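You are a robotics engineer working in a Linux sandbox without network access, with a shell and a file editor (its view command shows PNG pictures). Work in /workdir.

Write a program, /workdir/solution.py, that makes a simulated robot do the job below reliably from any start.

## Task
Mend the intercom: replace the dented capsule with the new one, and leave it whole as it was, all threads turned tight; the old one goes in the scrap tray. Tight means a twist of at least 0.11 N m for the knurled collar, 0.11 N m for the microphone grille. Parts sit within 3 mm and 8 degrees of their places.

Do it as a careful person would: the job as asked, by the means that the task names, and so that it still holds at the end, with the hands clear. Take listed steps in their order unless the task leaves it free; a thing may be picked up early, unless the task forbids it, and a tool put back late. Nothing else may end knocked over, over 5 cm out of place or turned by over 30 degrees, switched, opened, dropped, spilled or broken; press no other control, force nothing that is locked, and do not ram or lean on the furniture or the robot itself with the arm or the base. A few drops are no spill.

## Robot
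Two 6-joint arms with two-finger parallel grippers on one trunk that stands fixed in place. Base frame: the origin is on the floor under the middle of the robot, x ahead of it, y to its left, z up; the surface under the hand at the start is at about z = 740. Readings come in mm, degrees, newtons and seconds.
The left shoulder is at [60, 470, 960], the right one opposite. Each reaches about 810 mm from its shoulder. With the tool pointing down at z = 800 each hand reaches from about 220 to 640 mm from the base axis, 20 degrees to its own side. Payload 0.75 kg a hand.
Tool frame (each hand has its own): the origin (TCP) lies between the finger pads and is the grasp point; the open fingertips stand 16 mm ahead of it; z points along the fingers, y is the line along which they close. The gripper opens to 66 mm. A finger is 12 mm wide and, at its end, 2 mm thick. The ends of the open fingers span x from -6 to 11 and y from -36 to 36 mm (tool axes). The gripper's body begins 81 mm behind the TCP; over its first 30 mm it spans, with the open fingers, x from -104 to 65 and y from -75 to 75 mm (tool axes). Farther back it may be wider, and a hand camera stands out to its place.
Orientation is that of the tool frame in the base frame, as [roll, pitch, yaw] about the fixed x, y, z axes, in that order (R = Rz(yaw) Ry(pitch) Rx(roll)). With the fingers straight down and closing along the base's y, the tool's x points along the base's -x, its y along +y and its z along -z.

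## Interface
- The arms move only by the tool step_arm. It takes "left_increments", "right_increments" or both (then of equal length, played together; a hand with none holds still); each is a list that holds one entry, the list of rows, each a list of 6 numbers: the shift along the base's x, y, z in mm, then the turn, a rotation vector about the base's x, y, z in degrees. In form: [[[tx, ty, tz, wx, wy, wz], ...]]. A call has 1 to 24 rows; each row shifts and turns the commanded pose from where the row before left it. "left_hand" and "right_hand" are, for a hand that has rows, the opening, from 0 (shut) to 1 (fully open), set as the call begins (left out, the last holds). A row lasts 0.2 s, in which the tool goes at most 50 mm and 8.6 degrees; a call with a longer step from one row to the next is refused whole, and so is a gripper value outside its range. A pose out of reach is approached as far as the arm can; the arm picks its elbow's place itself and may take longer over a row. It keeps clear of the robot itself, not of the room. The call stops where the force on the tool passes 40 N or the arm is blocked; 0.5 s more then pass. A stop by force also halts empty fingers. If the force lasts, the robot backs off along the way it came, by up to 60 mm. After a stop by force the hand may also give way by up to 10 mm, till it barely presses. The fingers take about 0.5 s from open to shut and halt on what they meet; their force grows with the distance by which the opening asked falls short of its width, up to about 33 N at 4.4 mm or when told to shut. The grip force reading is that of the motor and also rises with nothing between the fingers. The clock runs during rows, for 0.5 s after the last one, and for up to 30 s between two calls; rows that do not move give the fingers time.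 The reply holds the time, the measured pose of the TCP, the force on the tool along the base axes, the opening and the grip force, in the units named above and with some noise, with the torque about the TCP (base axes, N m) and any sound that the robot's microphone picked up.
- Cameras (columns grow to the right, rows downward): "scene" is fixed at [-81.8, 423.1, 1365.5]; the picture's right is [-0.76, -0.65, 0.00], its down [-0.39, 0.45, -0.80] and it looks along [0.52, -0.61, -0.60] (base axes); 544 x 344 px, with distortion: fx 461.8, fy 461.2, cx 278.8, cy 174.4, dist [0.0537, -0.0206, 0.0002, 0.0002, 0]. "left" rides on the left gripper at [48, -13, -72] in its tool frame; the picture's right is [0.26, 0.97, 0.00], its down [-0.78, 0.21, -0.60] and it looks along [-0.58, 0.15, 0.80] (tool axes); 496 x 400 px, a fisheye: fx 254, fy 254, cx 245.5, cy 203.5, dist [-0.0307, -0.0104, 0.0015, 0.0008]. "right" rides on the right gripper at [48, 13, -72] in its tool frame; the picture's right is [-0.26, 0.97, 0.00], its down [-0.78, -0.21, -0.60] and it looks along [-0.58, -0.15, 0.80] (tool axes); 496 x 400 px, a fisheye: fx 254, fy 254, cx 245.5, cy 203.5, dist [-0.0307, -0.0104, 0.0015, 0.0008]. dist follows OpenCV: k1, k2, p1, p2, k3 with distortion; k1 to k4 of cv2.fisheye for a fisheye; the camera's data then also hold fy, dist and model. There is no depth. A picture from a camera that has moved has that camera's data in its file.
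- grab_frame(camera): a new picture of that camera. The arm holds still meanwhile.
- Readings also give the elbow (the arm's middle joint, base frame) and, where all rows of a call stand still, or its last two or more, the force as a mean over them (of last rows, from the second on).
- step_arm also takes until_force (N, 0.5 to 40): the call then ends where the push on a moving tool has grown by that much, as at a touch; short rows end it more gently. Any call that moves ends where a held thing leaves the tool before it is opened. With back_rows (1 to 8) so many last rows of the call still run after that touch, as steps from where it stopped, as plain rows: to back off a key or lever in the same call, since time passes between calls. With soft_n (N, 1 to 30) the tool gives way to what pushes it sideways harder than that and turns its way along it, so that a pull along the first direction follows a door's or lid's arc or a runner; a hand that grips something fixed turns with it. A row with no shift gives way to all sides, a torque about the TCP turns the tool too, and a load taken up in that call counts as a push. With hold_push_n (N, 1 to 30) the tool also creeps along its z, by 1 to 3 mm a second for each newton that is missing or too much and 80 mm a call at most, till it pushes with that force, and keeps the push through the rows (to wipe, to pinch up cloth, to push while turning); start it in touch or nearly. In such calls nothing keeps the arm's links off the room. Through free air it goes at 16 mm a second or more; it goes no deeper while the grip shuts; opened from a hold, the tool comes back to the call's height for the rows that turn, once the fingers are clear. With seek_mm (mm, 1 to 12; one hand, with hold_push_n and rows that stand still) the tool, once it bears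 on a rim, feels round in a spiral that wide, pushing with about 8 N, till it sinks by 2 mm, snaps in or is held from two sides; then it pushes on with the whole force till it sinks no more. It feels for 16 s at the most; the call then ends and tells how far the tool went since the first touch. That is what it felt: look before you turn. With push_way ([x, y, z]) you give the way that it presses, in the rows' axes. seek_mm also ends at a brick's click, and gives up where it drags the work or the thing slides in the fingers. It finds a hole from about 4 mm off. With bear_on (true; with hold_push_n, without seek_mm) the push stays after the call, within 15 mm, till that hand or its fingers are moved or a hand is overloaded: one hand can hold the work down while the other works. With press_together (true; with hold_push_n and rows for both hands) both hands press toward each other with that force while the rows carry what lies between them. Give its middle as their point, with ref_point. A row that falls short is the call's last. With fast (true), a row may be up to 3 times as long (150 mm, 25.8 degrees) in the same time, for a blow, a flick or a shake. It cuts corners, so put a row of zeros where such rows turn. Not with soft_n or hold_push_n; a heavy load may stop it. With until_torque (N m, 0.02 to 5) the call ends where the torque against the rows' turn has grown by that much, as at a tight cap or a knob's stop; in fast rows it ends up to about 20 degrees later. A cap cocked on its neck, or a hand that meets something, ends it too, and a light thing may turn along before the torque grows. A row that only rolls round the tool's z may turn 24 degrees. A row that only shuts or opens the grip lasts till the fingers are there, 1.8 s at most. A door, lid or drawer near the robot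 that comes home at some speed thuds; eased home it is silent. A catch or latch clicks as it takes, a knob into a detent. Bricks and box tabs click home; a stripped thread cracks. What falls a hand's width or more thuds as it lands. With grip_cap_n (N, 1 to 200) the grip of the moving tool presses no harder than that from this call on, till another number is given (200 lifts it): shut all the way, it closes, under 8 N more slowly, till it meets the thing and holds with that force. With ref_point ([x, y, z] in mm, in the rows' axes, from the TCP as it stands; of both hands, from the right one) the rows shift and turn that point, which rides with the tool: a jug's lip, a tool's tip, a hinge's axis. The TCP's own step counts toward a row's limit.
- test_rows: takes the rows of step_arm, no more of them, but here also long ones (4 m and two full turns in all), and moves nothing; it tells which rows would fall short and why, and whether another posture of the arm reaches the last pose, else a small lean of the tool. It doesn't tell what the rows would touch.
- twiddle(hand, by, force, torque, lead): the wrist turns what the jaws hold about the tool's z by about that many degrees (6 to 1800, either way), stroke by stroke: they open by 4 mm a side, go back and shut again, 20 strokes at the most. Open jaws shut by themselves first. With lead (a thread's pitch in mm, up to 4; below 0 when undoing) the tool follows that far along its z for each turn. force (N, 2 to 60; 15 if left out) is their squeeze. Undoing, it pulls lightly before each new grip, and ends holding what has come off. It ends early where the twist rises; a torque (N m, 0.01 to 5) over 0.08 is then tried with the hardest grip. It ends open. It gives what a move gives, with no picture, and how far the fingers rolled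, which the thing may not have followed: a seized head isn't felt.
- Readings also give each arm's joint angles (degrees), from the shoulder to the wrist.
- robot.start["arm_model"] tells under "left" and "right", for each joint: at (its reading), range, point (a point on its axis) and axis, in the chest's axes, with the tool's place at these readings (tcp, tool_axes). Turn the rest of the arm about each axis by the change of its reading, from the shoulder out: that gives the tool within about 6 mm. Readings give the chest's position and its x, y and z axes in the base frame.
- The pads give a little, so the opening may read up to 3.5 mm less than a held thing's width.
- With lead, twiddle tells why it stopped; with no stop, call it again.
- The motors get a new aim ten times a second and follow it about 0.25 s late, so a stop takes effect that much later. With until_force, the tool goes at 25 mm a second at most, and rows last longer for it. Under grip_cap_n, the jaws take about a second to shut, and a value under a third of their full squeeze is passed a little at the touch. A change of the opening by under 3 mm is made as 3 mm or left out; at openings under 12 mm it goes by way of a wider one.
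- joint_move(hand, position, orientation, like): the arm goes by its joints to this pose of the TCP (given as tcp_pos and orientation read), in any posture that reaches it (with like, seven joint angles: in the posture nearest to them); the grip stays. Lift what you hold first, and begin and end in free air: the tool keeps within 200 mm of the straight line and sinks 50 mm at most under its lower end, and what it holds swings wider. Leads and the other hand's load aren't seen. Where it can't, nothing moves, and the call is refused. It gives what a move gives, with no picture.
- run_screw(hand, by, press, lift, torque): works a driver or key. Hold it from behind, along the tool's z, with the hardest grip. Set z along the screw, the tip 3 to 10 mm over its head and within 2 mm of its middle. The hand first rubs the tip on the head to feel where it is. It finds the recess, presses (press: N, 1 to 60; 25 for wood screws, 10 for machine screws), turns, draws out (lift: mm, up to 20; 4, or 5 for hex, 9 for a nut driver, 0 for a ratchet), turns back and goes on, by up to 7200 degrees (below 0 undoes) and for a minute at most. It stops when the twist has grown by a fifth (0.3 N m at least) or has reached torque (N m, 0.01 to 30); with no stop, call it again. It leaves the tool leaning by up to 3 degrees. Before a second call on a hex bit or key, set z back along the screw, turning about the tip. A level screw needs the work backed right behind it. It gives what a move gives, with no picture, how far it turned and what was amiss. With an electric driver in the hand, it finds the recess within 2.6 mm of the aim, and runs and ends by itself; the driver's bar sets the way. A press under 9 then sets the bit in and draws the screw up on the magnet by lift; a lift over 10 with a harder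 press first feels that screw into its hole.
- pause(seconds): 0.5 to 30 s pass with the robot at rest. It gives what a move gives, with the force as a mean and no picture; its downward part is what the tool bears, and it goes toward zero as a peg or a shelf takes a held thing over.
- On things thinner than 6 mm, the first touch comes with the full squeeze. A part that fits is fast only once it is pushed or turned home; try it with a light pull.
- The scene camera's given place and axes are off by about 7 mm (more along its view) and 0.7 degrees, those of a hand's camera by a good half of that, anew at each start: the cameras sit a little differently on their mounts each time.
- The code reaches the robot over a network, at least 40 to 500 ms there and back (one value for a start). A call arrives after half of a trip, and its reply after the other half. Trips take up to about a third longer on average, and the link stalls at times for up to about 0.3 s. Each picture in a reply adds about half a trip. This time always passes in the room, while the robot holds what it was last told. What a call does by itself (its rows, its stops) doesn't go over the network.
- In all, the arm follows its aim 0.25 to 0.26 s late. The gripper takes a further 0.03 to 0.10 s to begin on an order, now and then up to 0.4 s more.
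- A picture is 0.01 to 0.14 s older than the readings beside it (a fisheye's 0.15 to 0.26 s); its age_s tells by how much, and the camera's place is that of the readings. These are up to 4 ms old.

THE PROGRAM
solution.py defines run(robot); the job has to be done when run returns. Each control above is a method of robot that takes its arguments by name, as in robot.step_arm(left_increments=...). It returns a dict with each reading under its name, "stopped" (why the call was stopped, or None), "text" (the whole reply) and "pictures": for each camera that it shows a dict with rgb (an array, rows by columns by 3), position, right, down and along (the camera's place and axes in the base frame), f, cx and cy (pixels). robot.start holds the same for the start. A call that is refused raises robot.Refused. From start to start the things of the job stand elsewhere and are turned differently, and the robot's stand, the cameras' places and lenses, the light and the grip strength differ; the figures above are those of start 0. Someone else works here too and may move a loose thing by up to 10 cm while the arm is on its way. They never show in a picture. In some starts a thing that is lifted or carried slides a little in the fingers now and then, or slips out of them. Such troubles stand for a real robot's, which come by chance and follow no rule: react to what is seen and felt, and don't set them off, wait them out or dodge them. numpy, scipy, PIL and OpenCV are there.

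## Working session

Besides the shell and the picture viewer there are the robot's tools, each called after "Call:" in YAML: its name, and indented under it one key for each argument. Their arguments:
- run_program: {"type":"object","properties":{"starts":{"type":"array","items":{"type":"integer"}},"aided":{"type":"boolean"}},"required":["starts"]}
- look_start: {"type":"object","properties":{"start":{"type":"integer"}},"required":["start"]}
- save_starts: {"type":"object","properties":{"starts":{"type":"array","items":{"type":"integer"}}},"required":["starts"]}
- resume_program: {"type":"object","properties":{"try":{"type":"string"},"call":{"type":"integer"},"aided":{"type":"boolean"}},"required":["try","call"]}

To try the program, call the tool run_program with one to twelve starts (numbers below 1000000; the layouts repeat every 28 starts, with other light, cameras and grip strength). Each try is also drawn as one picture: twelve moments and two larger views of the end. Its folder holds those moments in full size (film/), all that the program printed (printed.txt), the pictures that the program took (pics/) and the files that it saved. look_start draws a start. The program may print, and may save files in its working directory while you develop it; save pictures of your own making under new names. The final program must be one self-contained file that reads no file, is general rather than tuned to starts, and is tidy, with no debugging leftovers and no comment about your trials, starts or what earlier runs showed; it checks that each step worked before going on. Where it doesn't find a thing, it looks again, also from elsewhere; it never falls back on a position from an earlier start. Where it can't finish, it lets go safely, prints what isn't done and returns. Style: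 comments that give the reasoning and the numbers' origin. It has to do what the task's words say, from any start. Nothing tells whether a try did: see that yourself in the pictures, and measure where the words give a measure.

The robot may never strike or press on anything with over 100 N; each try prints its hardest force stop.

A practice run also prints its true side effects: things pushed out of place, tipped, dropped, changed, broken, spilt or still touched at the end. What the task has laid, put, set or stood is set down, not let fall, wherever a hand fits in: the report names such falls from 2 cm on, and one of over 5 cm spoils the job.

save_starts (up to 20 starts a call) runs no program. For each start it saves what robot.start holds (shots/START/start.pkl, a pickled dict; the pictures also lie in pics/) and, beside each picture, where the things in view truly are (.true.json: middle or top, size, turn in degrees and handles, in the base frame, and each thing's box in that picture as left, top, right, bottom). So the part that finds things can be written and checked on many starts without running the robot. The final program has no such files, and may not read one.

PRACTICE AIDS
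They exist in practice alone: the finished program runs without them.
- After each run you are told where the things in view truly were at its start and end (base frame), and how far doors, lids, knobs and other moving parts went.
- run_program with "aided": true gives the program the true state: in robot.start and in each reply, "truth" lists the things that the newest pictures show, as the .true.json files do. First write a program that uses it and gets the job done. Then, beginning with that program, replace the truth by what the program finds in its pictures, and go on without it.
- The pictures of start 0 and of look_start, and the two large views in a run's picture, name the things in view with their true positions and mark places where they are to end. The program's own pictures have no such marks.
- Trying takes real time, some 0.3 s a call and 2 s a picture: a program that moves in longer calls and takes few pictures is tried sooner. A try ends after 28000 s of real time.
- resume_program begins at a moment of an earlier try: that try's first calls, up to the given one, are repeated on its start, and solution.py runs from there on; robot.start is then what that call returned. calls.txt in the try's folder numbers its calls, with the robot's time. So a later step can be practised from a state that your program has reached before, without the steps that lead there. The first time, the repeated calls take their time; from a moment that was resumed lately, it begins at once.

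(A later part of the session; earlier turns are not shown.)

View /workdir/pics/m1.png

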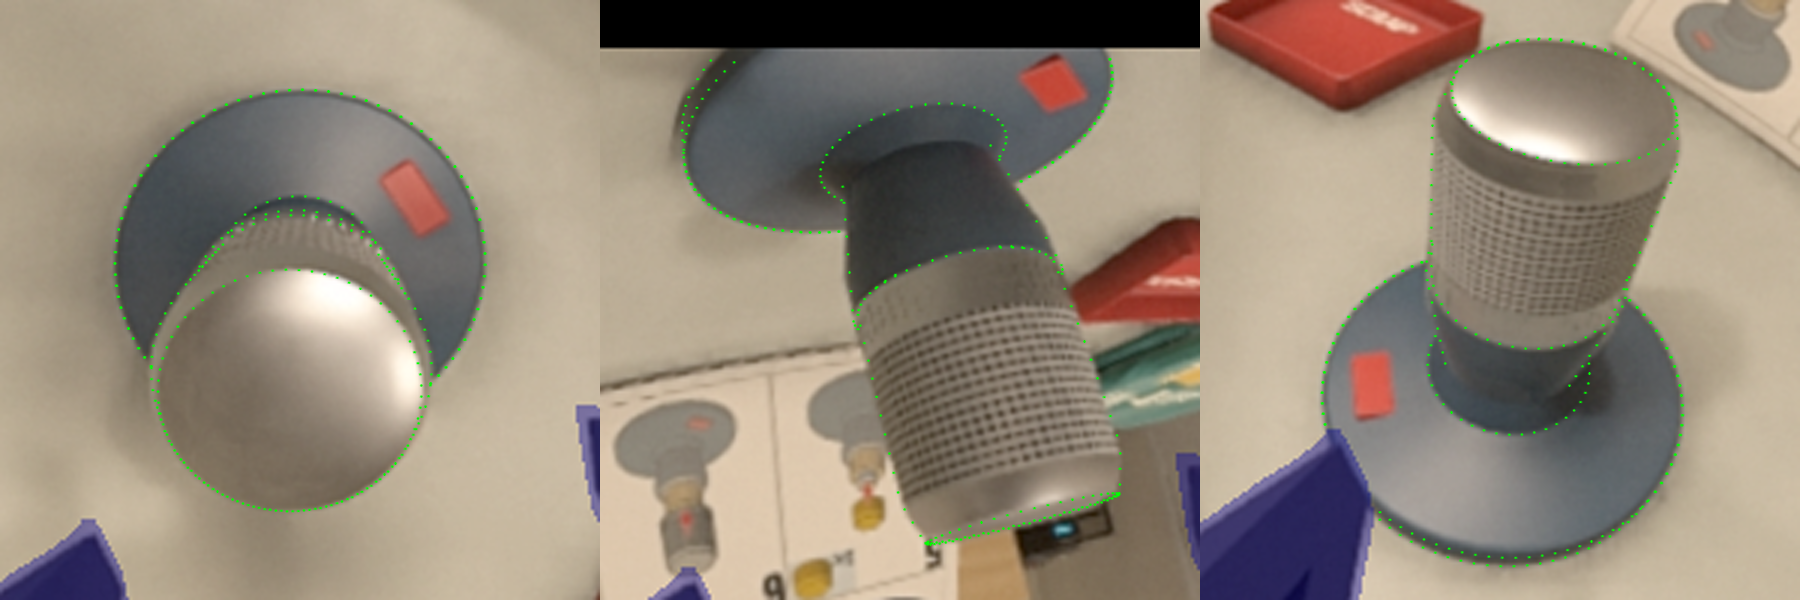

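```bash
cd /workdir && ls -la . dev tools runs
```

```text
.:
total 40
drwxr-xr-x  8 agent agent 4096 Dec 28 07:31 .
drwxr-xr-x 22 root  root  4096 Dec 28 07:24 ..
drwxr-xr-x  2 agent agent 4096 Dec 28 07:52 dev
drwxr-xr-x  2 agent agent 4096 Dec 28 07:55 pics
drwxr-xr-x 15 agent agent 4096 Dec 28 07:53 runs
drwxr-xr-x 42 agent agent 4096 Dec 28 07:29 shots
-rw-r--r--  1 agent agent 2680 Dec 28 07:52 solution.py
drwxr-xr-x  3 agent agent 4096 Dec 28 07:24 start0
drwxr-xr-x  2 agent agent 4096 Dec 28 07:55 tools

dev:
total 80
drwxr-xr-x 2 agent agent 4096 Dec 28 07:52 .
drwxr-xr-x 8 agent agent 4096 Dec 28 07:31 ..
-rw-r--r-- 1 agent agent  952 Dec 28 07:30 e1.py
-rw-r--r-- 1 agent agent  624 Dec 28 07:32 e2.py
-rw-r--r-- 1 agent agent  364 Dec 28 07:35 e3.py
-rw-r--r-- 1 agent agent 1190 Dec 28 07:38 e4.py
-rw-r--r-- 1 agent agent  937 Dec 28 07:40 e5.py
-rw-r--r-- 1 agent agent 1111 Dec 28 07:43 e6.py
-rw-r--r-- 1 agent agent  978 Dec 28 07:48 e7.py
-rw-r--r-- 1 agent agent  846 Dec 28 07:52 e8.py
-rw-r--r-- 1 agent agent 2846 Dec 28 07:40 lib0.py
-rw-r--r-- 1 agent agent 1834 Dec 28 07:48 lib1.py
-rw-r--r-- 1 agent agent 1239 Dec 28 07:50 p00_head.py
-rw-r--r-- 1 agent agent 5744 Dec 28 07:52 p10_view.py
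-rw-r--r-- 1 agent agent 5004 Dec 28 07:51 p15_mount.py
-rw-r--r-- 1 agent agent 9358 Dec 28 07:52 p20_shape.py

runs:
total 60
drwxr-xr-x 15 agent agent 4096 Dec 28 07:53 .
drwxr-xr-x  8 agent agent 4096 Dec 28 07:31 ..
drwxr-xr-x  3 agent agent 4096 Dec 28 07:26 002_start1
drwxr-xr-x  4 agent agent 4096 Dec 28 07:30 004_start0
drwxr-xr-x  4 agent agent 4096 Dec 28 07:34 005_start0
drwxr-xr-x  4 agent agent 4096 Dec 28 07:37 006_start0
drwxr-xr-x  4 agent agent 4096 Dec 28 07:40 007_start0
drwxr-xr-x  4 agent agent 4096 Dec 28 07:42 008_start0
drwxr-xr-x  4 agent agent 4096 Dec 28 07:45 009_start0
drwxr-xr-x  4 agent agent 4096 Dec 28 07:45 009_start3
drwxr-xr-x  4 agent agent 4096 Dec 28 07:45 009_start4
drwxr-xr-x  4 agent agent 4096 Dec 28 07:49 010_start3
drwxr-xr-x  4 agent agent 4096 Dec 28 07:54 011_start2
drwxr-xr-x  4 agent agent 4096 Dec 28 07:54 011_start4
drwxr-xr-x  4 agent agent 4096 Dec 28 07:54 011_start7

tools:
total 76
drwxr-xr-x 2 agent agent 4096 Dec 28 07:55 .
drwxr-xr-x 8 agent agent 4096 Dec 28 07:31 ..
-rw-r--r-- 1 agent agent 1077 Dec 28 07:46 an1.py
-rw-r--r-- 1 agent agent  725 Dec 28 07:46 an2.py
-rw-r--r-- 1 agent agent  950 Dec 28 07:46 an3.py
-rw-r--r-- 1 agent agent 1698 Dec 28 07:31 cam.py
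-rw-r--r-- 1 agent agent 7183 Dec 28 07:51 fing.pkl
-rw-r--r-- 1 agent agent 1290 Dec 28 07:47 fing.py
-rw-r--r-- 1 agent agent  721 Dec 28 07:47 fing2.py
-rw-r--r-- 1 agent agent 4108 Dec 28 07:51 fing3.py
-rw-r--r-- 1 agent agent  816 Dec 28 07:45 kin.py
-rw-r--r-- 1 agent agent 1829 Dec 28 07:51 lib.py
-rw-r--r-- 1 agent agent  742 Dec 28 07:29 mont.py
-rw-r--r-- 1 agent agent 2689 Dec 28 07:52 prof.py
-rw-r--r-- 1 agent agent  594 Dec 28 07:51 t1.py
-rw-r--r-- 1 agent agent  751 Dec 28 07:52 t2.py
-rw-r--r-- 1 agent agent 1058 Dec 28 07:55 t3.py
```

```bash
cd /workdir && cat dev/p00_head.py dev/p10_view.py dev/p15_mount.py dev/p20_shape.py
```

```text
import numpy as np
import cv2
from scipy import ndimage
from scipy.optimize import least_squares
from scipy.spatial.transform import Rotation

UP = np.array([0., 0., 1.])
DOWN = np.diag([-1., 1., -1.])      # tool axes with the fingers straight down


def turn(vector):
    """Rotation matrix of a rotation vector in degrees."""
    return Rotation.from_rotvec(np.asarray(vector, float), degrees=True).as_matrix()


def turn_of(matrix):
    """Rotation vector, in degrees, of a rotation matrix."""
    return Rotation.from_matrix(matrix).as_rotvec(degrees=True)


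def norm(v):
    return float(np.linalg.norm(v))


def unit(v):
    v = np.asarray(v, float)
    return v / (np.linalg.norm(v, axis=-1, keepdims=True) + 1e-12)


def swing(a, b):
    """The smallest rotation that takes direction a to direction b."""
    a, b = unit(a), unit(b)
    axis = np.cross(a, b)
    return turn(unit(axis) * np.degrees(np.arctan2(norm(axis), a @ b)))


def angle(a, b):
    return float(np.degrees(np.arccos(np.clip(unit(a) @ unit(b), -1, 1))))


def across(axis):
    """Two unit vectors that are square to the axis and to each other."""
    u = unit(np.cross(axis, [0, 1, 0] if abs(axis[1]) < 0.8 else [1, 0, 0]))
    return u, np.cross(axis, u)


# ---------------------------------------------------------------- pictures

class View:
    """A picture with its lens. R and t place the camera in the frame that is worked in."""

    def __init__(self, picture, R=None, t=None):
        self.rgb = np.asarray(picture['rgb'], np.float32)
        self.smooth = cv2.GaussianBlur(self.rgb, (0, 0), 0.6)
        self.f = np.array([picture['f'], picture.get('fy', picture['f'])], float)
        self.c = np.array([picture['cx'], picture['cy']], float)
        self.k = np.asarray(picture.get('dist', np.zeros(5)), float)
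        self.fisheye = picture.get('model') == 'fisheye'
        if R is None:
            axes = np.array([picture['right'], picture['down'], picture['along']], float).T
            R, t = Rotation.from_matrix(axes).as_matrix(), picture['position']
        self.R, self.t = R, np.array(t, float)
        self.hidden, self.slopes = np.zeros(self.rgb.shape[:2], bool), None
        if self.fisheye:
            # The lens's image circle ends about 255 px from the centre.
            v, u = np.indices(self.hidden.shape)
            self.hidden = np.hypot(u - self.c[0], v - self.c[1]) > 250

    def bend(self, r):
        """The lens's radial factor (the scene lens's tangential terms are below 0.1 px)."""
        k, s = self.k, r * r
        if self.fisheye:
            return 1 + s * (k[0] + s * (k[1] + s * (k[2] + s * k[3])))
        s = np.minimum(s, 1.5)
        return 1 + s * (k[0] + s * (k[1] + s * k[4]))

    def project(self, points):
        p = (np.asarray(points, float) - self.t) @ self.R
        side = np.hypot(p[..., 0], p[..., 1]) + 1e-9
        r = np.arctan2(side, p[..., 2]) if self.fisheye else side / np.maximum(p[..., 2], 1e-6)
        return self.c + self.f * p[..., :2] * (r * self.bend(r) / side)[..., None]

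    def rays(self, pixels):
        p = (np.asarray(pixels, float) - self.c) / self.f
        side = np.hypot(p[..., 0], p[..., 1]) + 1e-9
        r = side
        for _ in range(8):
            r = side / self.bend(r)
        off = r if self.fisheye else np.arctan(r)
        return np.concatenate([p * (np.sin(off) / side)[..., None], np.cos(off)[..., None]], -1) @ self.R.T

    def on_plane(self, pixels, point, normal=UP):
        """Where the pixels' rays meet a plane."""
        rays = self.rays(pixels)
        return self.t + rays * ((point - self.t) @ normal / (rays @ normal))[..., None]

    def shows(self, pixels, margin=3):
        h, w = self.hidden.shape
        u, v = np.round(np.clip(pixels[..., 0], -1, w)).astype(int), np.round(np.clip(pixels[..., 1], -1, h)).astype(int)
        inside = (u >= margin) & (u < w - margin) & (v >= margin) & (v < h - margin)
        return inside & ~self.hidden[np.clip(v, 0, h - 1), np.clip(u, 0, w - 1)]

    def sample(self, pixels, image=None):
        """The picture's colours at fractional pixels."""
        image = self.smooth if image is None else image
        flat = np.asarray(pixels, np.float32).reshape(-1, 2)
        pad = np.concatenate([flat, np.zeros((-len(flat) % 256 or 256, 2), np.float32)]).reshape(-1, 256, 2)
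        out = cv2.remap(image, pad, None, cv2.INTER_LINEAR, borderMode=cv2.BORDER_REPLICATE)
        return out.reshape((-1,) + image.shape[2:])[:len(flat)].reshape(pixels.shape[:-1] + image.shape[2:])

    def response(self, pixels, normals):
        """How strongly the picture changes along the normals at these pixels, from 0 to 1."""
        if self.slopes is None:
            soft = cv2.GaussianBlur(self.rgb, (0, 0), 1.0)
            gx, gy = (cv2.Sobel(soft, cv2.CV_32F, *d, ksize=3) / 4 / (np.linalg.norm(soft, axis=2, keepdims=True) + 40)
                      for d in ((1, 0), (0, 1)))
            tensor = np.stack([(gx * gx).sum(2), (gx * gy).sum(2), (gy * gy).sum(2)], -1)
            size = tensor[..., 0] + tensor[..., 2]
            # Doubled-angle form: an edge counts for its direction, and texture cancels out.
            self.slopes = (np.stack([tensor[..., 0] - tensor[..., 2], 2 * tensor[..., 1]], -1)
                           / (size + 0.07 ** 2)[..., None] * ~self.hidden[..., None]).astype(np.float32)
        slope = self.sample(pixels, self.slopes)
        x, y = normals[..., 0], normals[..., 1]
        return np.maximum(slope[..., 0] * (x * x - y * y) + slope[..., 1] * 2 * x * y, 0) ** 2

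    def edges(self, pixels, normals, reach, sign=0):
        """Searches each normal for the clearest colour step; gives its offset (px) and contrast.

        sign +1 takes only steps that brighten along the normal, -1 only those that darken.
        """
        steps = np.arange(-reach - 1.5, reach + 1.51, 0.5)
        along = normals[:, ::-1] * [1, -1]
        line = pixels[:, None] + steps[None, :, None] * normals[:, None]
        colour = sum(self.sample(line + k * along[:, None]) for k in (-1, 0, 1)) / 3
        step = colour[:, 4:] - colour[:, :-4]
        size = np.linalg.norm(step, axis=2)
        # Contrast is counted against the local brightness, so that edges in shadow count too.
        contrast = size / (np.linalg.norm(colour[:, 2:-2], axis=2) + 40)
        contrast = contrast * np.where(sign * np.ones(len(pixels))[:, None].T * step.sum(2).T < 0, 0, 1).T
        offsets = steps[2:-2]
        peak = (size[:, 1:-1] >= size[:, :-2]) & (size[:, 1:-1] > size[:, 2:])
        score = np.sqrt(contrast[:, 1:-1]) * peak * np.exp(-0.5 * (offsets[1:-1] / (0.8 * reach)) ** 2)
        i, best = np.arange(len(pixels)), score.argmax(1) + 1
        before, here, after = size[i, best - 1], size[i, best], size[i, best + 1]
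        fine = 0.25 * (before - after) / np.minimum(before - 2 * here + after, -1e-6)
        return offsets[best] + np.clip(fine, -0.5, 0.5), contrast[i, best] * (score.max(1) > 0)


# ---------------------------------------------------------------- the hand cameras

# The right camera's nominal place and axes in the tool frame; the left one is its mirror image.
MOUNT_AT = np.array([48.3, 12.9, -72.])
MOUNT_AXES = np.array([[-0.2559, -0.7758, -0.5768], [0.9667, -0.2052, -0.1528], [0.0002, -0.5967, 0.8025]])
# Three straight edges of each finger (back, end, pad) as the hand's own camera sees them, measured
# in its pictures: two points each, in tool axes, y counted outward from the pad. The finger on the
# camera's side comes first.
FINGER_EDGES = np.array(@@FINGERS@@)


class Mount:
    """Where a hand's camera truly sits on its gripper; its own fingers serve as the gauge."""

    def __init__(self, hand):
        self.side = 1 if hand == 'right' else -1
        self.nominal = np.diag([1, self.side, 1]) @ Rotation.from_matrix(MOUNT_AXES).as_matrix() @ np.diag([self.side, 1, 1])
        self.R, self.t = self.nominal, MOUNT_AT * [1, self.side, 1]

    def fingers(self, width):
        """The ends of the six finger edges at this opening."""
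        ends = FINGER_EDGES.copy()
        ends[..., 1] = (ends[..., 1] + width / 2) * np.array([1, -1])[:, None, None] * self.side
        return ends

    def finger_lines(self, view, width):
        points, tangents = [], []
        for finger, ends in zip((self.side, -self.side), self.fingers(width)):
            for (a, b), count in zip(ends, (25, 6, 40)):
                points.append(a + (b - a) * np.linspace(0, 1, count)[:, None])
                tangents.append(np.tile(finger * unit(b - a), (count, 1)))
        points = np.concatenate(points)
        pixels = view.project(points)
        normals = unit(view.project(points + 0.1 * np.concatenate(tangents)) - pixels)[:, ::-1] * [1, -1]
        inward = np.tile(np.repeat([-1, 1, 1], (25, 6, 40)), 2)
        return points, pixels, normals * inward[:, None]

    def calibrate(self, shots):
        """Fits the mount to (picture, opening) pairs; gives the share of the edges that was met."""
        start = MOUNT_AT * [1, self.side, 1]
        views = [(View(picture, self.nominal, start), width) for picture, width in shots]
        view, width = views[0]
        points, _, normals = (a[::2] for a in self.finger_lines(view, width))
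        grid = np.stack(np.meshgrid(np.arange(-12., 13), np.arange(-12., 13), np.arange(-12., 13, 2)), -1).reshape(-1, 3)
        pixels, light = view.project(points - grid[:, None]), np.log(view.smooth.mean(2) + 10)
        darker = view.sample(pixels - 2.5 * normals, light) - view.sample(pixels + 2.5 * normals, light)
        error = np.r_[grid[np.clip(darker, -0.5, 0.5).mean(1).argmax()], 0, 0, 0]
        prior = 1 / np.r_[4, 4, 4, 0.3, 0.3, 0.3] ** 2      # the mounts' stated scatter, mm and degrees
        for reach in (5, 3, 2, 2):
            rows, gaps, weights = [], [], []
            for view, width in views:
                view.R, view.t = turn(error[3:]) @ self.nominal, start + error[:3]
                points, pixels, normals = self.finger_lines(view, width)
                gap, contrast = view.edges(pixels, normals, reach, -1)
                moves = list(np.eye(3)) + [np.cross(a, points - view.t) * np.pi / 180 for a in np.eye(3)]
                rows.append(np.stack([((view.project(points - 0.05 * m) - pixels) * normals).sum(1) / 0.05
                                      for m in moves], 1))
                gaps.append(gap)
                weights.append((contrast > 0.25) & view.shows(pixels))
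            A, gap, weight = np.concatenate(rows), np.concatenate(gaps), np.concatenate(weights)
            change = np.zeros(6)
            for scale in np.geomspace(0.5 * reach, 0.15 * reach, 5):
                w = 0.5 * weight / (1 + ((gap - A @ change) / scale) ** 2)
                change = np.linalg.solve(A.T @ (A * w[:, None]) + np.diag(prior), A.T @ (w * gap) - prior * error)
            error = error + change
        self.R, self.t = turn(error[3:]) @ self.nominal, start + error[:3]
        return float(np.mean(weight & (np.abs(gap - A @ change) < 0.6)))

    def view(self, picture, width, R=np.eye(3), t=np.zeros(3)):
        """The picture as seen from a tool at R, t, with the fingers blanked out."""
        view = View(picture, self.R, self.t)
        mask = np.zeros(view.hidden.shape, np.uint8)
        for finger, (back, end, pad) in zip((self.side, -self.side), self.fingers(width)):
            y = finger * width / 2
            corners = np.array([[10, y, 16], end[1], pad[0], pad[1] + 0.55 * (pad[1] - pad[0]),
                                [20, y + finger * 60, -70], [36, y + finger * 30, -45], back[1], back[0]])
            rim = np.concatenate([np.linspace(a, b, 8) for a, b in zip(corners, np.roll(corners, -1, 0))])
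            cv2.fillPoly(mask, [np.round(view.project(rim)).astype(np.int32)], 1)
        view.hidden = view.hidden | (cv2.dilate(mask, np.ones((5, 5), np.uint8)) > 0)
        view.R, view.t = R @ self.R, R @ self.t + t
        return view


# ---------------------------------------------------------------- round things

class Shape:
    """A turned body. The profile (radius, height in mm) runs from the foot outward and up.

    marks are further circles that show as a line: creases and changes of colour.
    """

    def __init__(self, profile, marks=(), plain=()):
        self.profile = np.array(profile, float)
        self.marks = np.array(marks, float).reshape(-1, 2)
        self.plain = set(plain)     # corners and faces whose outline is not used
        self.radius, self.height = self.profile.max(0)
        self.foot = self.profile[:, 1].min()
        # The section, drawn at 4 px a mm and pared a little, tells what lies inside the body.
        section = np.zeros((int(4 * (self.height - self.foot)) + 5, int(4 * self.radius) + 5), np.uint8)
        cv2.fillPoly(section, [np.round(4 * (self.profile - [0, self.foot]) + [0, 2]).astype(np.int32)], 1)
        self.section = cv2.erode(section, np.ones((3, 3), np.uint8)) > 0

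    def holds(self, points):
        h, w = self.section.shape
        u = np.round(4 * np.hypot(points[..., 0], points[..., 1])).astype(int)
        v = np.round(4 * (points[..., 2] - self.foot) + 2).astype(int)
        return self.section[np.clip(v, 0, h - 1), np.minimum(u, w - 1)]

    def outline(self, eye, spacing):
        """Points and tangents of the lines seen from the eye (own axes), spacing px apart.

        Also gives each point's line: 2 i for corner i, 2 i + 1 for face i, below 0 for marks.
        """
        off, bearing = np.hypot(eye[0], eye[1]) + 1e-9, np.arctan2(eye[1], eye[0])
        run = np.diff(self.profile, axis=0)
        out = unit(run[:, ::-1] * [1, -1])
        found = []

        def step(r, z):
            return spacing * max(np.hypot(off, eye[2] - z), r) / 254

        def circle(r, z):
            a = np.linspace(0, 2 * np.pi, max(int(2 * np.pi * r / step(r, z)), 12), endpoint=False)
            c, s = np.cos(a + bearing), np.sin(a + bearing)
            return np.cos(a), np.c_[r * c, r * s, np.full(len(a), z)], np.c_[-s, c, 0 * a]

        for i, (r, z) in enumerate(self.profile[:-1]):
            before = i - 1 if i or np.allclose(self.profile[0], self.profile[-1]) else None
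            convex = before is not None and run[before, 0] * run[i, 1] - run[before, 1] * run[i, 0] > 0
            if r > 0 and convex and 2 * i not in self.plain:
                cos, points, tangents = circle(r, z)
                faces = [n[0] * (off * cos - r) + n[1] * (eye[2] - z) > 0 for n in (out[before], out[i])]
                rim = faces[0] != faces[1]
                found.append((points[rim], tangents[rim], 2 * i))
            cos = (r - out[i, 1] * (eye[2] - z) / out[i, 0]) / off if out[i, 0] > 0.05 else 2
            if abs(cos) < 1 and 2 * i + 1 not in self.plain:
                count = int(norm(run[i]) * 0.6 / step(r, z)) + 1
                rz = self.profile[i] + run[i] * (np.arange(count)[:, None] + 0.5) / count
                for a in (bearing + np.arccos(cos), bearing - np.arccos(cos)):
                    lift = np.array([[np.cos(a), np.sin(a), 0], [0, 0, 1]])
                    found.append((rz @ lift, np.tile(unit(run[i]) @ lift, (count, 1)), 2 * i + 1))
        for i, (r, z) in enumerate(self.marks):
            found.append(circle(r, z)[1:] + (-1 - i,))
        return (np.concatenate([f[0] for f in found]), np.concatenate([f[1] for f in found]),
                np.concatenate([np.full(len(f[0]), f[2]) for f in found]))


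class Body:
    """Shapes stacked on one axis, as (shape, height), with the place of the foot and the axis."""

    def __init__(self, stack, foot, axis=UP):
        self.stack = [(stack, 0.)] if isinstance(stack, Shape) else list(stack)
        self.foot, self.axis = np.array(foot, float), unit(axis)

    def at(self, height):
        return self.foot + self.axis * height

    def moved(self, R, t):
        return Body(self.stack, R @ self.foot + t, R @ self.axis)

    def axes(self):
        return np.array(across(self.axis) + (self.axis,))

    def hides(self, points, eye):
        """Which of the points have this body between them and the eye."""
        axes = self.axes()
        points, eye = (points - self.foot) @ axes.T, (eye - self.foot) @ axes.T
        reach = np.r_[np.arange(0.8, 12, 0.8), np.arange(12, 150, 2.5)]
        way = points[:, None] + unit(eye - points)[:, None] * reach[None, :, None]
        return np.any([shape.holds(way - UP * z).any(1) for shape, z in self.stack], 0)

    def outline(self, view, others=(), spacing=2.5):
        """The visible lines: points, pixels, normals in the picture, and (shape, line) numbers."""
        axes = self.axes()
        eye = axes @ (view.t - self.foot)
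        found = [shape.outline(eye - UP * z, spacing) for shape, z in self.stack]
        points = np.concatenate([f[0] + UP * z for f, (_, z) in zip(found, self.stack)]) @ axes + self.foot
        tangents = np.concatenate([f[1] for f in found]) @ axes
        lines = np.concatenate([np.c_[np.full(len(f[2]), i), f[2]] for i, f in enumerate(found)])
        pixels = view.project(points)
        seen = view.shows(pixels)
        for body in (self,) + tuple(others):
            seen[seen] = ~body.hides(points[seen], view.t)
        points, pixels = points[seen], pixels[seen]
        normals = unit(view.project(points + 0.1 * tangents[seen]) - pixels)[:, ::-1] * [1, -1]
        return points, pixels, normals, lines[seen]


def fit(views, body, shift=10., tilt=3., reaches=(5, 3, 2, 1.5), others=()):
    """Moves the body till its outline lies on the edges in the pictures.

    shift (mm; one number or one for each axis) and tilt (degrees; one number, or one for turns about
    each axis) tell how far it may be from where it is given. The answer carries `support`, the share
    of its outline that met an edge, and `seen`, how many points that outline has.
    """
    views = views if isinstance(views, (list, tuple)) else [views]
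    middle = 0.5 * max(shape.height + z for shape, z in body.stack)
    prior = 1 / np.r_[shift * np.ones(3), tilt * np.ones(3)] ** 2
    total, now = np.zeros(6), body
    for reach in reaches:
        centre, rows, gaps, weights = now.at(middle), [], [], []
        for view in views:
            points, pixels, normals, _ = now.outline(view, others)
            if len(points) < 8:
                continue
            gap, contrast = view.edges(pixels, normals, reach)
            moves = list(np.eye(3)) + [np.cross(a, points - centre) * np.pi / 180 for a in np.eye(3)]
            rows.append(np.stack([((view.project(points + 0.05 * m) - pixels) * normals).sum(1) / 0.05
                                  for m in moves], 1))
            gaps.append(gap)
            weights.append(np.clip((contrast - 0.025) / 0.15, 0, 1))
        if not rows:
            now = Body(body.stack, body.foot, body.axis)
            now.support, now.seen = 0., 0
            return now
        A, gap, weight = np.concatenate(rows), np.concatenate(gaps), np.concatenate(weights)
        change = np.zeros(6)
        for scale in np.geomspace(0.6 * reach, 0.25 * reach, 6):
            # Neighbouring points share their errors, so each counts as good to about 1 px only.
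            w = weight / (1 + ((gap - A @ change) / scale) ** 2) ** 2
            change = np.linalg.solve(A.T @ (A * w[:, None]) + np.diag(prior), A.T @ (w * gap) - prior * total)
        total += change
        axis = turn(change[3:]) @ now.axis
        now = Body(body.stack, centre + change[:3] - axis * middle, axis)
    now.support = float(np.mean((np.abs(gap - A @ change) < 0.7) & (weight > 0.1)))
    now.seen = len(gap)
    return now


def slide(view, body, moves, others=(), keep=3):
    """Tries the body's outline at each (shift, turn about its foot); gives the best few, apart."""
    points, _, normals, _ = body.outline(view, others, 4)
    if len(points) < 8:
        return [body]
    shifted = points + moves[:, None, :3] + np.cross(np.radians(moves[:, None, 3:]), points - body.foot)
    pixels = view.project(shifted)
    score = view.response(pixels, normals).mean(1)
    best = []
    for _ in range(keep):
        i = score.argmax()
        best.append(Body(body.stack, body.foot + moves[i, :3], turn(moves[i, 3:]) @ body.axis))
        score[np.linalg.norm(pixels[:, ::8] - pixels[i, ::8], axis=2).mean(1) < 3] = -1
    return best


def lattice(*spans):
    """All sums of multiples of some moves; each span is (move of 6 numbers, steps to either side)."""
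    counts = np.stack(np.meshgrid(*[np.arange(-n, n + 1) for _, n in spans]), -1).reshape(-1, len(spans))
    return counts @ np.array([move for move, _ in spans], float)


def search(view, body, radius, shift=10., tilt=3., others=(), depth=0.):
    """Like fit, for a body that may be up to radius mm away across the line of sight."""
    sight = body.at(0.5 * max(shape.height + z for shape, z in body.stack)) - view.t
    pace = 1.3 * norm(sight) / view.f[0]
    spans = [(np.r_[pace * a, 0, 0, 0], int(np.ceil(radius / pace))) for a in across(unit(sight))]
    if depth:
        spans.append((np.r_[0.03 * sight, 0, 0, 0], int(np.ceil(depth / (0.03 * norm(sight))))))
    tries = [fit(view, b, shift, tilt, (3, 2, 1.5), others) for b in slide(view, body, lattice(*spans), others)]
    return max(tries, key=lambda b: b.support)
```

```bash
cd /workdir && cat tools/lib.py tools/prof.py tools/t3.py tools/mont.py tools/kin.py dev/lib1.py dev/e8.py
```

```text
import sys,pickle,glob,json,os; sys.path.insert(0,'/workdir/tools')
from mont import mont
import numpy as np
def source(upto='p99'):
    s=''.join(open(f).read() for f in sorted(glob.glob('/workdir/dev/p[0-9][0-9]_*.py')) if os.path.basename(f)<upto+'z')
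    if '@@FINGERS@@' in s: s=s.replace('@@FINGERS@@',str(np.round(pickle.load(open('/workdir/tools/fing.pkl','rb'))[0],2).tolist()))
    return s
exec(compile(source(),'solution','exec'))
np.set_printoptions(precision=2,suppress=True,linewidth=160)
def rpy(o): return Rotation.from_euler('xyz',o,degrees=True).as_matrix()
def ld(f): return pickle.load(open(f if f.endswith('.pkl') else f+'.pkl','rb'))
def mount_of(start,h):
    m=Mount(h); d=ld(f'/workdir/shots/{start}/start'); m.q=m.calibrate([(d['pictures'][h],66.)]); return m
def view_of(f,m,h='right'):
    d=ld(f); return m.view(d['pictures'][h],d[h+'_gripper_width'],rpy(d[h+'_orientation']),np.array(d[h+'_tcp_pos'])),d
def overlay(view,bodies,s=3,half=70,centre=None,gamma=.7,others=(),dots=True):
    bodies=bodies if isinstance(bodies,(list,tuple)) else [bodies]
    im=(255*(view.rgb[:,:,::-1]/255.)**gamma).astype('uint8'); im[view.hidden]=im[view.hidden]*.6+np.array([60,0,0])
    U=[b.outline(view,[o for o in list(bodies)+list(others) if o is not b],4)[1] for b in bodies]
    A=np.concatenate(U) if U else np.zeros((0,2))
    c=np.round(centre if centre is not None else (A.min(0)+A.max(0))/2 if len(A) else (248,200)).astype(int)
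    im=cv2.copyMakeBorder(im,300,300,300,300,0)[c[1]-half+300:c[1]+half+300,c[0]-half+300:c[0]+half+300]
    im=cv2.resize(im,None,fx=s,fy=s,interpolation=cv2.INTER_CUBIC)
    if dots:
      for u,col in zip(U,[(0,255,0),(255,0,255),(255,255,0)]*3):
        for p in u: cv2.circle(im,tuple(np.round(((p-c+half+.5)*s-.5)*8).astype(int)),5,col,-1,cv2.LINE_AA,3)
    return im
from lib import *
def refine(specs, shots, rounds=(4,3,2,1.5,1.5), show=True):
    """specs: name -> dict(p=[(r,z)], m=[(r,z)], fix=set of ('p',i,0/1), plain=()); shots: list of (view, [(name,z)], foot, axis)"""
    keys=[(n,k,i,c) for n,s in specs.items() for k in 'pm' for i in range(len(s.get(k,[]))) for c in (0,1)]
    ix={k:i for i,k in enumerate(keys)}; N=len(keys)
    val=np.array([specs[n][k][i][c] for n,k,i,c in keys],float); v0=val.copy()
    pw=np.array([1e6 if ((k,i,c) in specs[n].get('fix',()) or specs[n].get('fix')=='all' or (c==0 and specs[n][k][i][0]==0)) else 1/2.**2 for n,k,i,c in keys])
    def shapes():
        return {n:Shape([[val[ix[n,'p',i,c]] for c in(0,1)] for i in range(len(s['p']))],[[val[ix[n,'m',i,c]] for c in(0,1)] for i in range(len(s.get('m',[])))],s.get('plain',())) for n,s in specs.items()}
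    poses=[(np.array(f,float),np.array(a,float)) for _,_,f,a in shots]
    for it,reach in enumerate(rounds):
        S=shapes(); H=np.diag(pw); g=pw*(v0-val); bodies=[]; st={}
        for j,(v,stack,_,_) in enumerate(shots):
            b=fit(v,Body([(S[n],z) for n,z in stack],*poses[j]),reaches=(9,6,4,3) if it==0 else (reach,reach)); poses[j]=(b.foot,b.axis); bodies.append(b)
            P,U,Nn,ln=b.outline(v); gap,con=v.edges(U,Nn,reach); w=np.clip((con-.025)/.15,0,1)/(1+(gap/(.4*reach))**2)**2
            d=lambda m:((v.project(P+.05*m)-U)*Nn).sum(1)/.05
            A=np.stack([d(m) for m in list(np.eye(3))+[np.cross(a,P-b.foot)*np.pi/180 for a in across(b.axis)]],1)
            hh=(P-b.foot)@b.axis; dr=d(unit(P-b.foot-hh[:,None]*b.axis)); dz=d(b.axis); B=np.zeros((len(P),N))
            for q,(si,l) in enumerate(ln):
                n,z=stack[si]; st.setdefault((n,l),[]).append((gap[q],con[q]))
                if l<0: terms=[('m',-1-l,1)]
                elif l%2==0: terms=[('p',l//2,1)]
                else: terms=[('p',l//2,.5),('p',l//2+1,.5)]
                for k,i,f in terms: B[q,ix[n,k,i,0]]+=f*dr[q]; B[q,ix[n,k,i,1]]+=f*dz[q]
            AA=np.linalg.inv(A.T@(A*w[:,None])+1e-2*np.eye(5)); BA=B.T@(A*w[:,None])
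            H+=B.T@(B*w[:,None])-BA@AA@BA.T; g+=B.T@(w*gap)-BA@AA@(A.T@(w*gap))
        if it<len(rounds)-1: val+=np.linalg.solve(H,g)
    sd=np.sqrt(np.diag(np.linalg.inv(H)))
    for n,s in S.items():
        if specs[n].get('fix')=='all': continue
        print(n,[tuple(x) for x in np.round(s.profile,1).tolist()],[tuple(x) for x in np.round(s.marks,1).tolist()])
    print({f'{n}{l}':(len(a),round(float(np.median(np.abs(np.array(a)[:,0]))),2),round(float(np.median(np.array(a)[:,1])),2)) for (n,l),a in sorted(st.items())})
    print('support',np.round([b.support for b in bodies],2))
    return S,bodies
from prof import *
specs={'base':dict(p=[(0,0),(56,0),(56,6),(24,16),(17.2,22),(24,55),(24,62),(0,62)],m=[(24,16),(56,6)],fix={('p',1,0),('p',1,1),('p',6,0),('p',6,1),('p',0,1),('p',7,1)},plain={12}),
'gr':dict(p=[(0,0),(24,0),(24,46),(21.5,55),(0,57)],m=[(21.5,55)],fix={('p',1,0),('p',1,1),('p',0,1),('p',4,1)})}
S={n:Shape(s['p'],s['m'],s.get('plain',())) for n,s in specs.items()}
shots=[];tags=[]
for s,c,ax in((2,(323,-152),(0,0)),(4,(388,-210),(0,.06))):
    m=mount_of(s,'right')
    for f in [f'o{k:02d}' for k in range(32)]:
        v,d=view_of(f'runs/011_start{s}/'+f,m)
        b=search(v,Body([(S['base'],0),(S['gr'],62)],[c[0],c[1]-80*ax[1],742],[*ax,1]),18,depth=10)
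        b=fit(v,b,reaches=(5,4,3,2))
        if b.support<.5: print('bad',s,f,b.support); continue
        shots.append((v,[('base',0),('gr',62)],b.foot,b.axis)); tags.append((s,f))
S,B=refine(specs,shots,(3,3,3,2,2,2,1.5,1.5,1.5))
for t,b in list(zip(tags,B))[::2]: print(t,b.at(100),b.axis[:2]*57.3)
mont([overlay(shots[i][0],B[i],3,100) for i in (1,5,13)],'pics/m1.png',3)
import sys,cv2,numpy as np
def mont(files,out,cols=4,scale=1.0,labels=None):
    ims=[cv2.imread(f) if isinstance(f,str) else f for f in files]
    ims=[cv2.resize(i,None,fx=scale,fy=scale,interpolation=cv2.INTER_CUBIC) if scale!=1 else i.copy() for i in ims]
    h=max(i.shape[0] for i in ims);w=max(i.shape[1] for i in ims)
    rows=(len(ims)+cols-1)//cols
    M=np.zeros((rows*h,cols*w,3),np.uint8)
    for k,i in enumerate(ims):
        if labels: cv2.putText(i,str(labels[k]),(4,16),0,0.5,(0,255,255),1)
        M[k//cols*h:k//cols*h+i.shape[0],k%cols*w:k%cols*w+i.shape[1]]=i
    cv2.imwrite(out,M)
if __name__=='__main__':
    mont(sys.argv[4:],sys.argv[1],int(sys.argv[2]),float(sys.argv[3]),[f.split('/')[-1] for f in sys.argv[4:]])
import numpy as np
from scipy.spatial.transform import Rotation as Rot
J=[0,1,3,4,5,6]
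def fk(m,q):
    R=np.eye(3);t=np.array([0.1,0.1,960.]);ax=[];pt=[]
    for k,j in enumerate(J):
        a=np.array(m['axis'][j]);a=a/np.linalg.norm(a);p=np.array(m['point'][j])
        ax.append(R@a);pt.append(R@p+t)
        Q=Rot.from_rotvec(a*(q[k]-m['at'][j]),degrees=True).as_matrix()
        t=t+R@(p-Q@p);R=R@Q
    P=R@np.array(m['tcp'])+t;T=np.array(m['tool_axes']).T;u,_,v=np.linalg.svd(T)
    Jm=np.array([np.r_[np.cross(a,P-p)*np.pi/180,a] for a,p in zip(ax,pt)]).T
    return P,R@u@v,Jm
def ik(m,P,R,q):
    q=np.array(q,float)
    for i in range(20):
        p,r,Jm=fk(m,q); e=np.r_[P-p,Rot.from_matrix(R@r.T).as_rotvec(degrees=True)]
        q+=np.linalg.solve(Jm,e)
        if abs(e).max()<1e-4:break
    return q
import numpy as np, cv2, pickle, time
from scipy.spatial.transform import Rotation as Rot
def rpy(o): return Rot.from_euler('xyz', o, degrees=True).as_matrix()
def rv(v): return Rot.from_rotvec(np.asarray(v,float), degrees=True).as_matrix()
def tovec(R): return Rot.from_matrix(R).as_rotvec(degrees=True)
DOWN=np.diag([-1.,1,-1])
class A:
    def __init__(s,robot,h):
        s.r=robot; s.h=h; s.last=robot.start; s.cp,s.cR=s.pose(); s.log=[]
    def pose(s): return np.array(s.last[s.h+'_tcp_pos'],float), rpy(s.last[s.h+'_orientation'])
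    def rows(s,rows,hand=None,**k):
        for i in range(0,len(rows),24):
            part=[[float(x) for x in r] for r in rows[i:i+24]]
            a={s.h+'_increments':[part]}
            if hand is not None: a[s.h+'_hand']=hand
            r=s.r.step_arm(**a,**k); s.last=r
            for w in part: s.cp=s.cp+w[:3]; s.cR=rv(w[3:])@s.cR
            s.log.append(dict(cp=s.cp.copy(),cR=s.cR.copy(),**{k:v for k,v in r.items() if k!='pictures'}))
            if r['stopped']: print('STOP',r['stopped']); break
        return r
    def to(s,p,R=None,step=40,rstep=8,**k):
        d=np.array(p)-s.cp; w=tovec(R@s.cR.T) if R is not None else np.zeros(3)
        n=int(max(1,np.ceil(np.linalg.norm(d)/step),np.ceil(np.linalg.norm(w)/rstep)))
        return s.rows([np.r_[d,w]/n]*n,**k)
    def roll(s,deg,**k):
        n=int(np.ceil(abs(deg)/20)); return s.rows([np.r_[0,0,0,s.cR[:,2]*deg/n]]*n,**k)
    def grip(s,o,**k): return s.rows([np.zeros(6)],hand=o,**k)
    def j6(s): return s.last[s.h+'_joint angles'][6]
    def snap(s,tag,c=None):
        r=s.r.grab_frame(camera=c or s.h)
        pickle.dump({**s.last,**r,'cp':s.cp,'cR':s.cR},open(f'{tag}.pkl','wb')); return r
_init=A.__init__
def _i(s,robot,h):
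    _init(s,robot,h)
    if robot.start['time']==0: s.cR=DOWN.copy()
A.__init__=_i
def run(robot):
    L=A(robot,'left'); a=A(robot,'right')
    L.to([250,330,1050],DOWN)
    m=np.array([t for t in robot.start['truth'] if t['name']=='intercom microphone'][0]['centre']); m[2]=805
    az=np.degrees(np.arctan2(m[1]+470,m[0]-60))
    a.to(m+[0,0,170]); k=0
    for da,rolls in((0,(0,150)),(-35,(0,)),(30,(0,))):
      for rl in rolls:
        for ang,dist in ((0,150),(0,100),(15,100),(30,100),(45,100),(60,105),(45,140),(15,150)):
            R=rv([0,0,az+da])@rv([0,-ang,0])@DOWN@rv([0,0,rl])
            a.to(m-dist*R[:,2]+R[:,0]*-5,R); a.snap(f'o{k:02d}'); k+=1
    a.to(m+[0,0,110],DOWN)
    a.to(m+[0,0,84]); a.to(m+[0,0,96]); a.to(m+[0,0,87]); a.to(m+[0,0,90])
    a.roll(160-a.j6())
    for i in range(8):
        a.snap(f'r{i}'); a.roll(-45)
    for i in range(8,12):
        a.snap(f'r{i}'); a.roll(90 if i<11 else -100)
```

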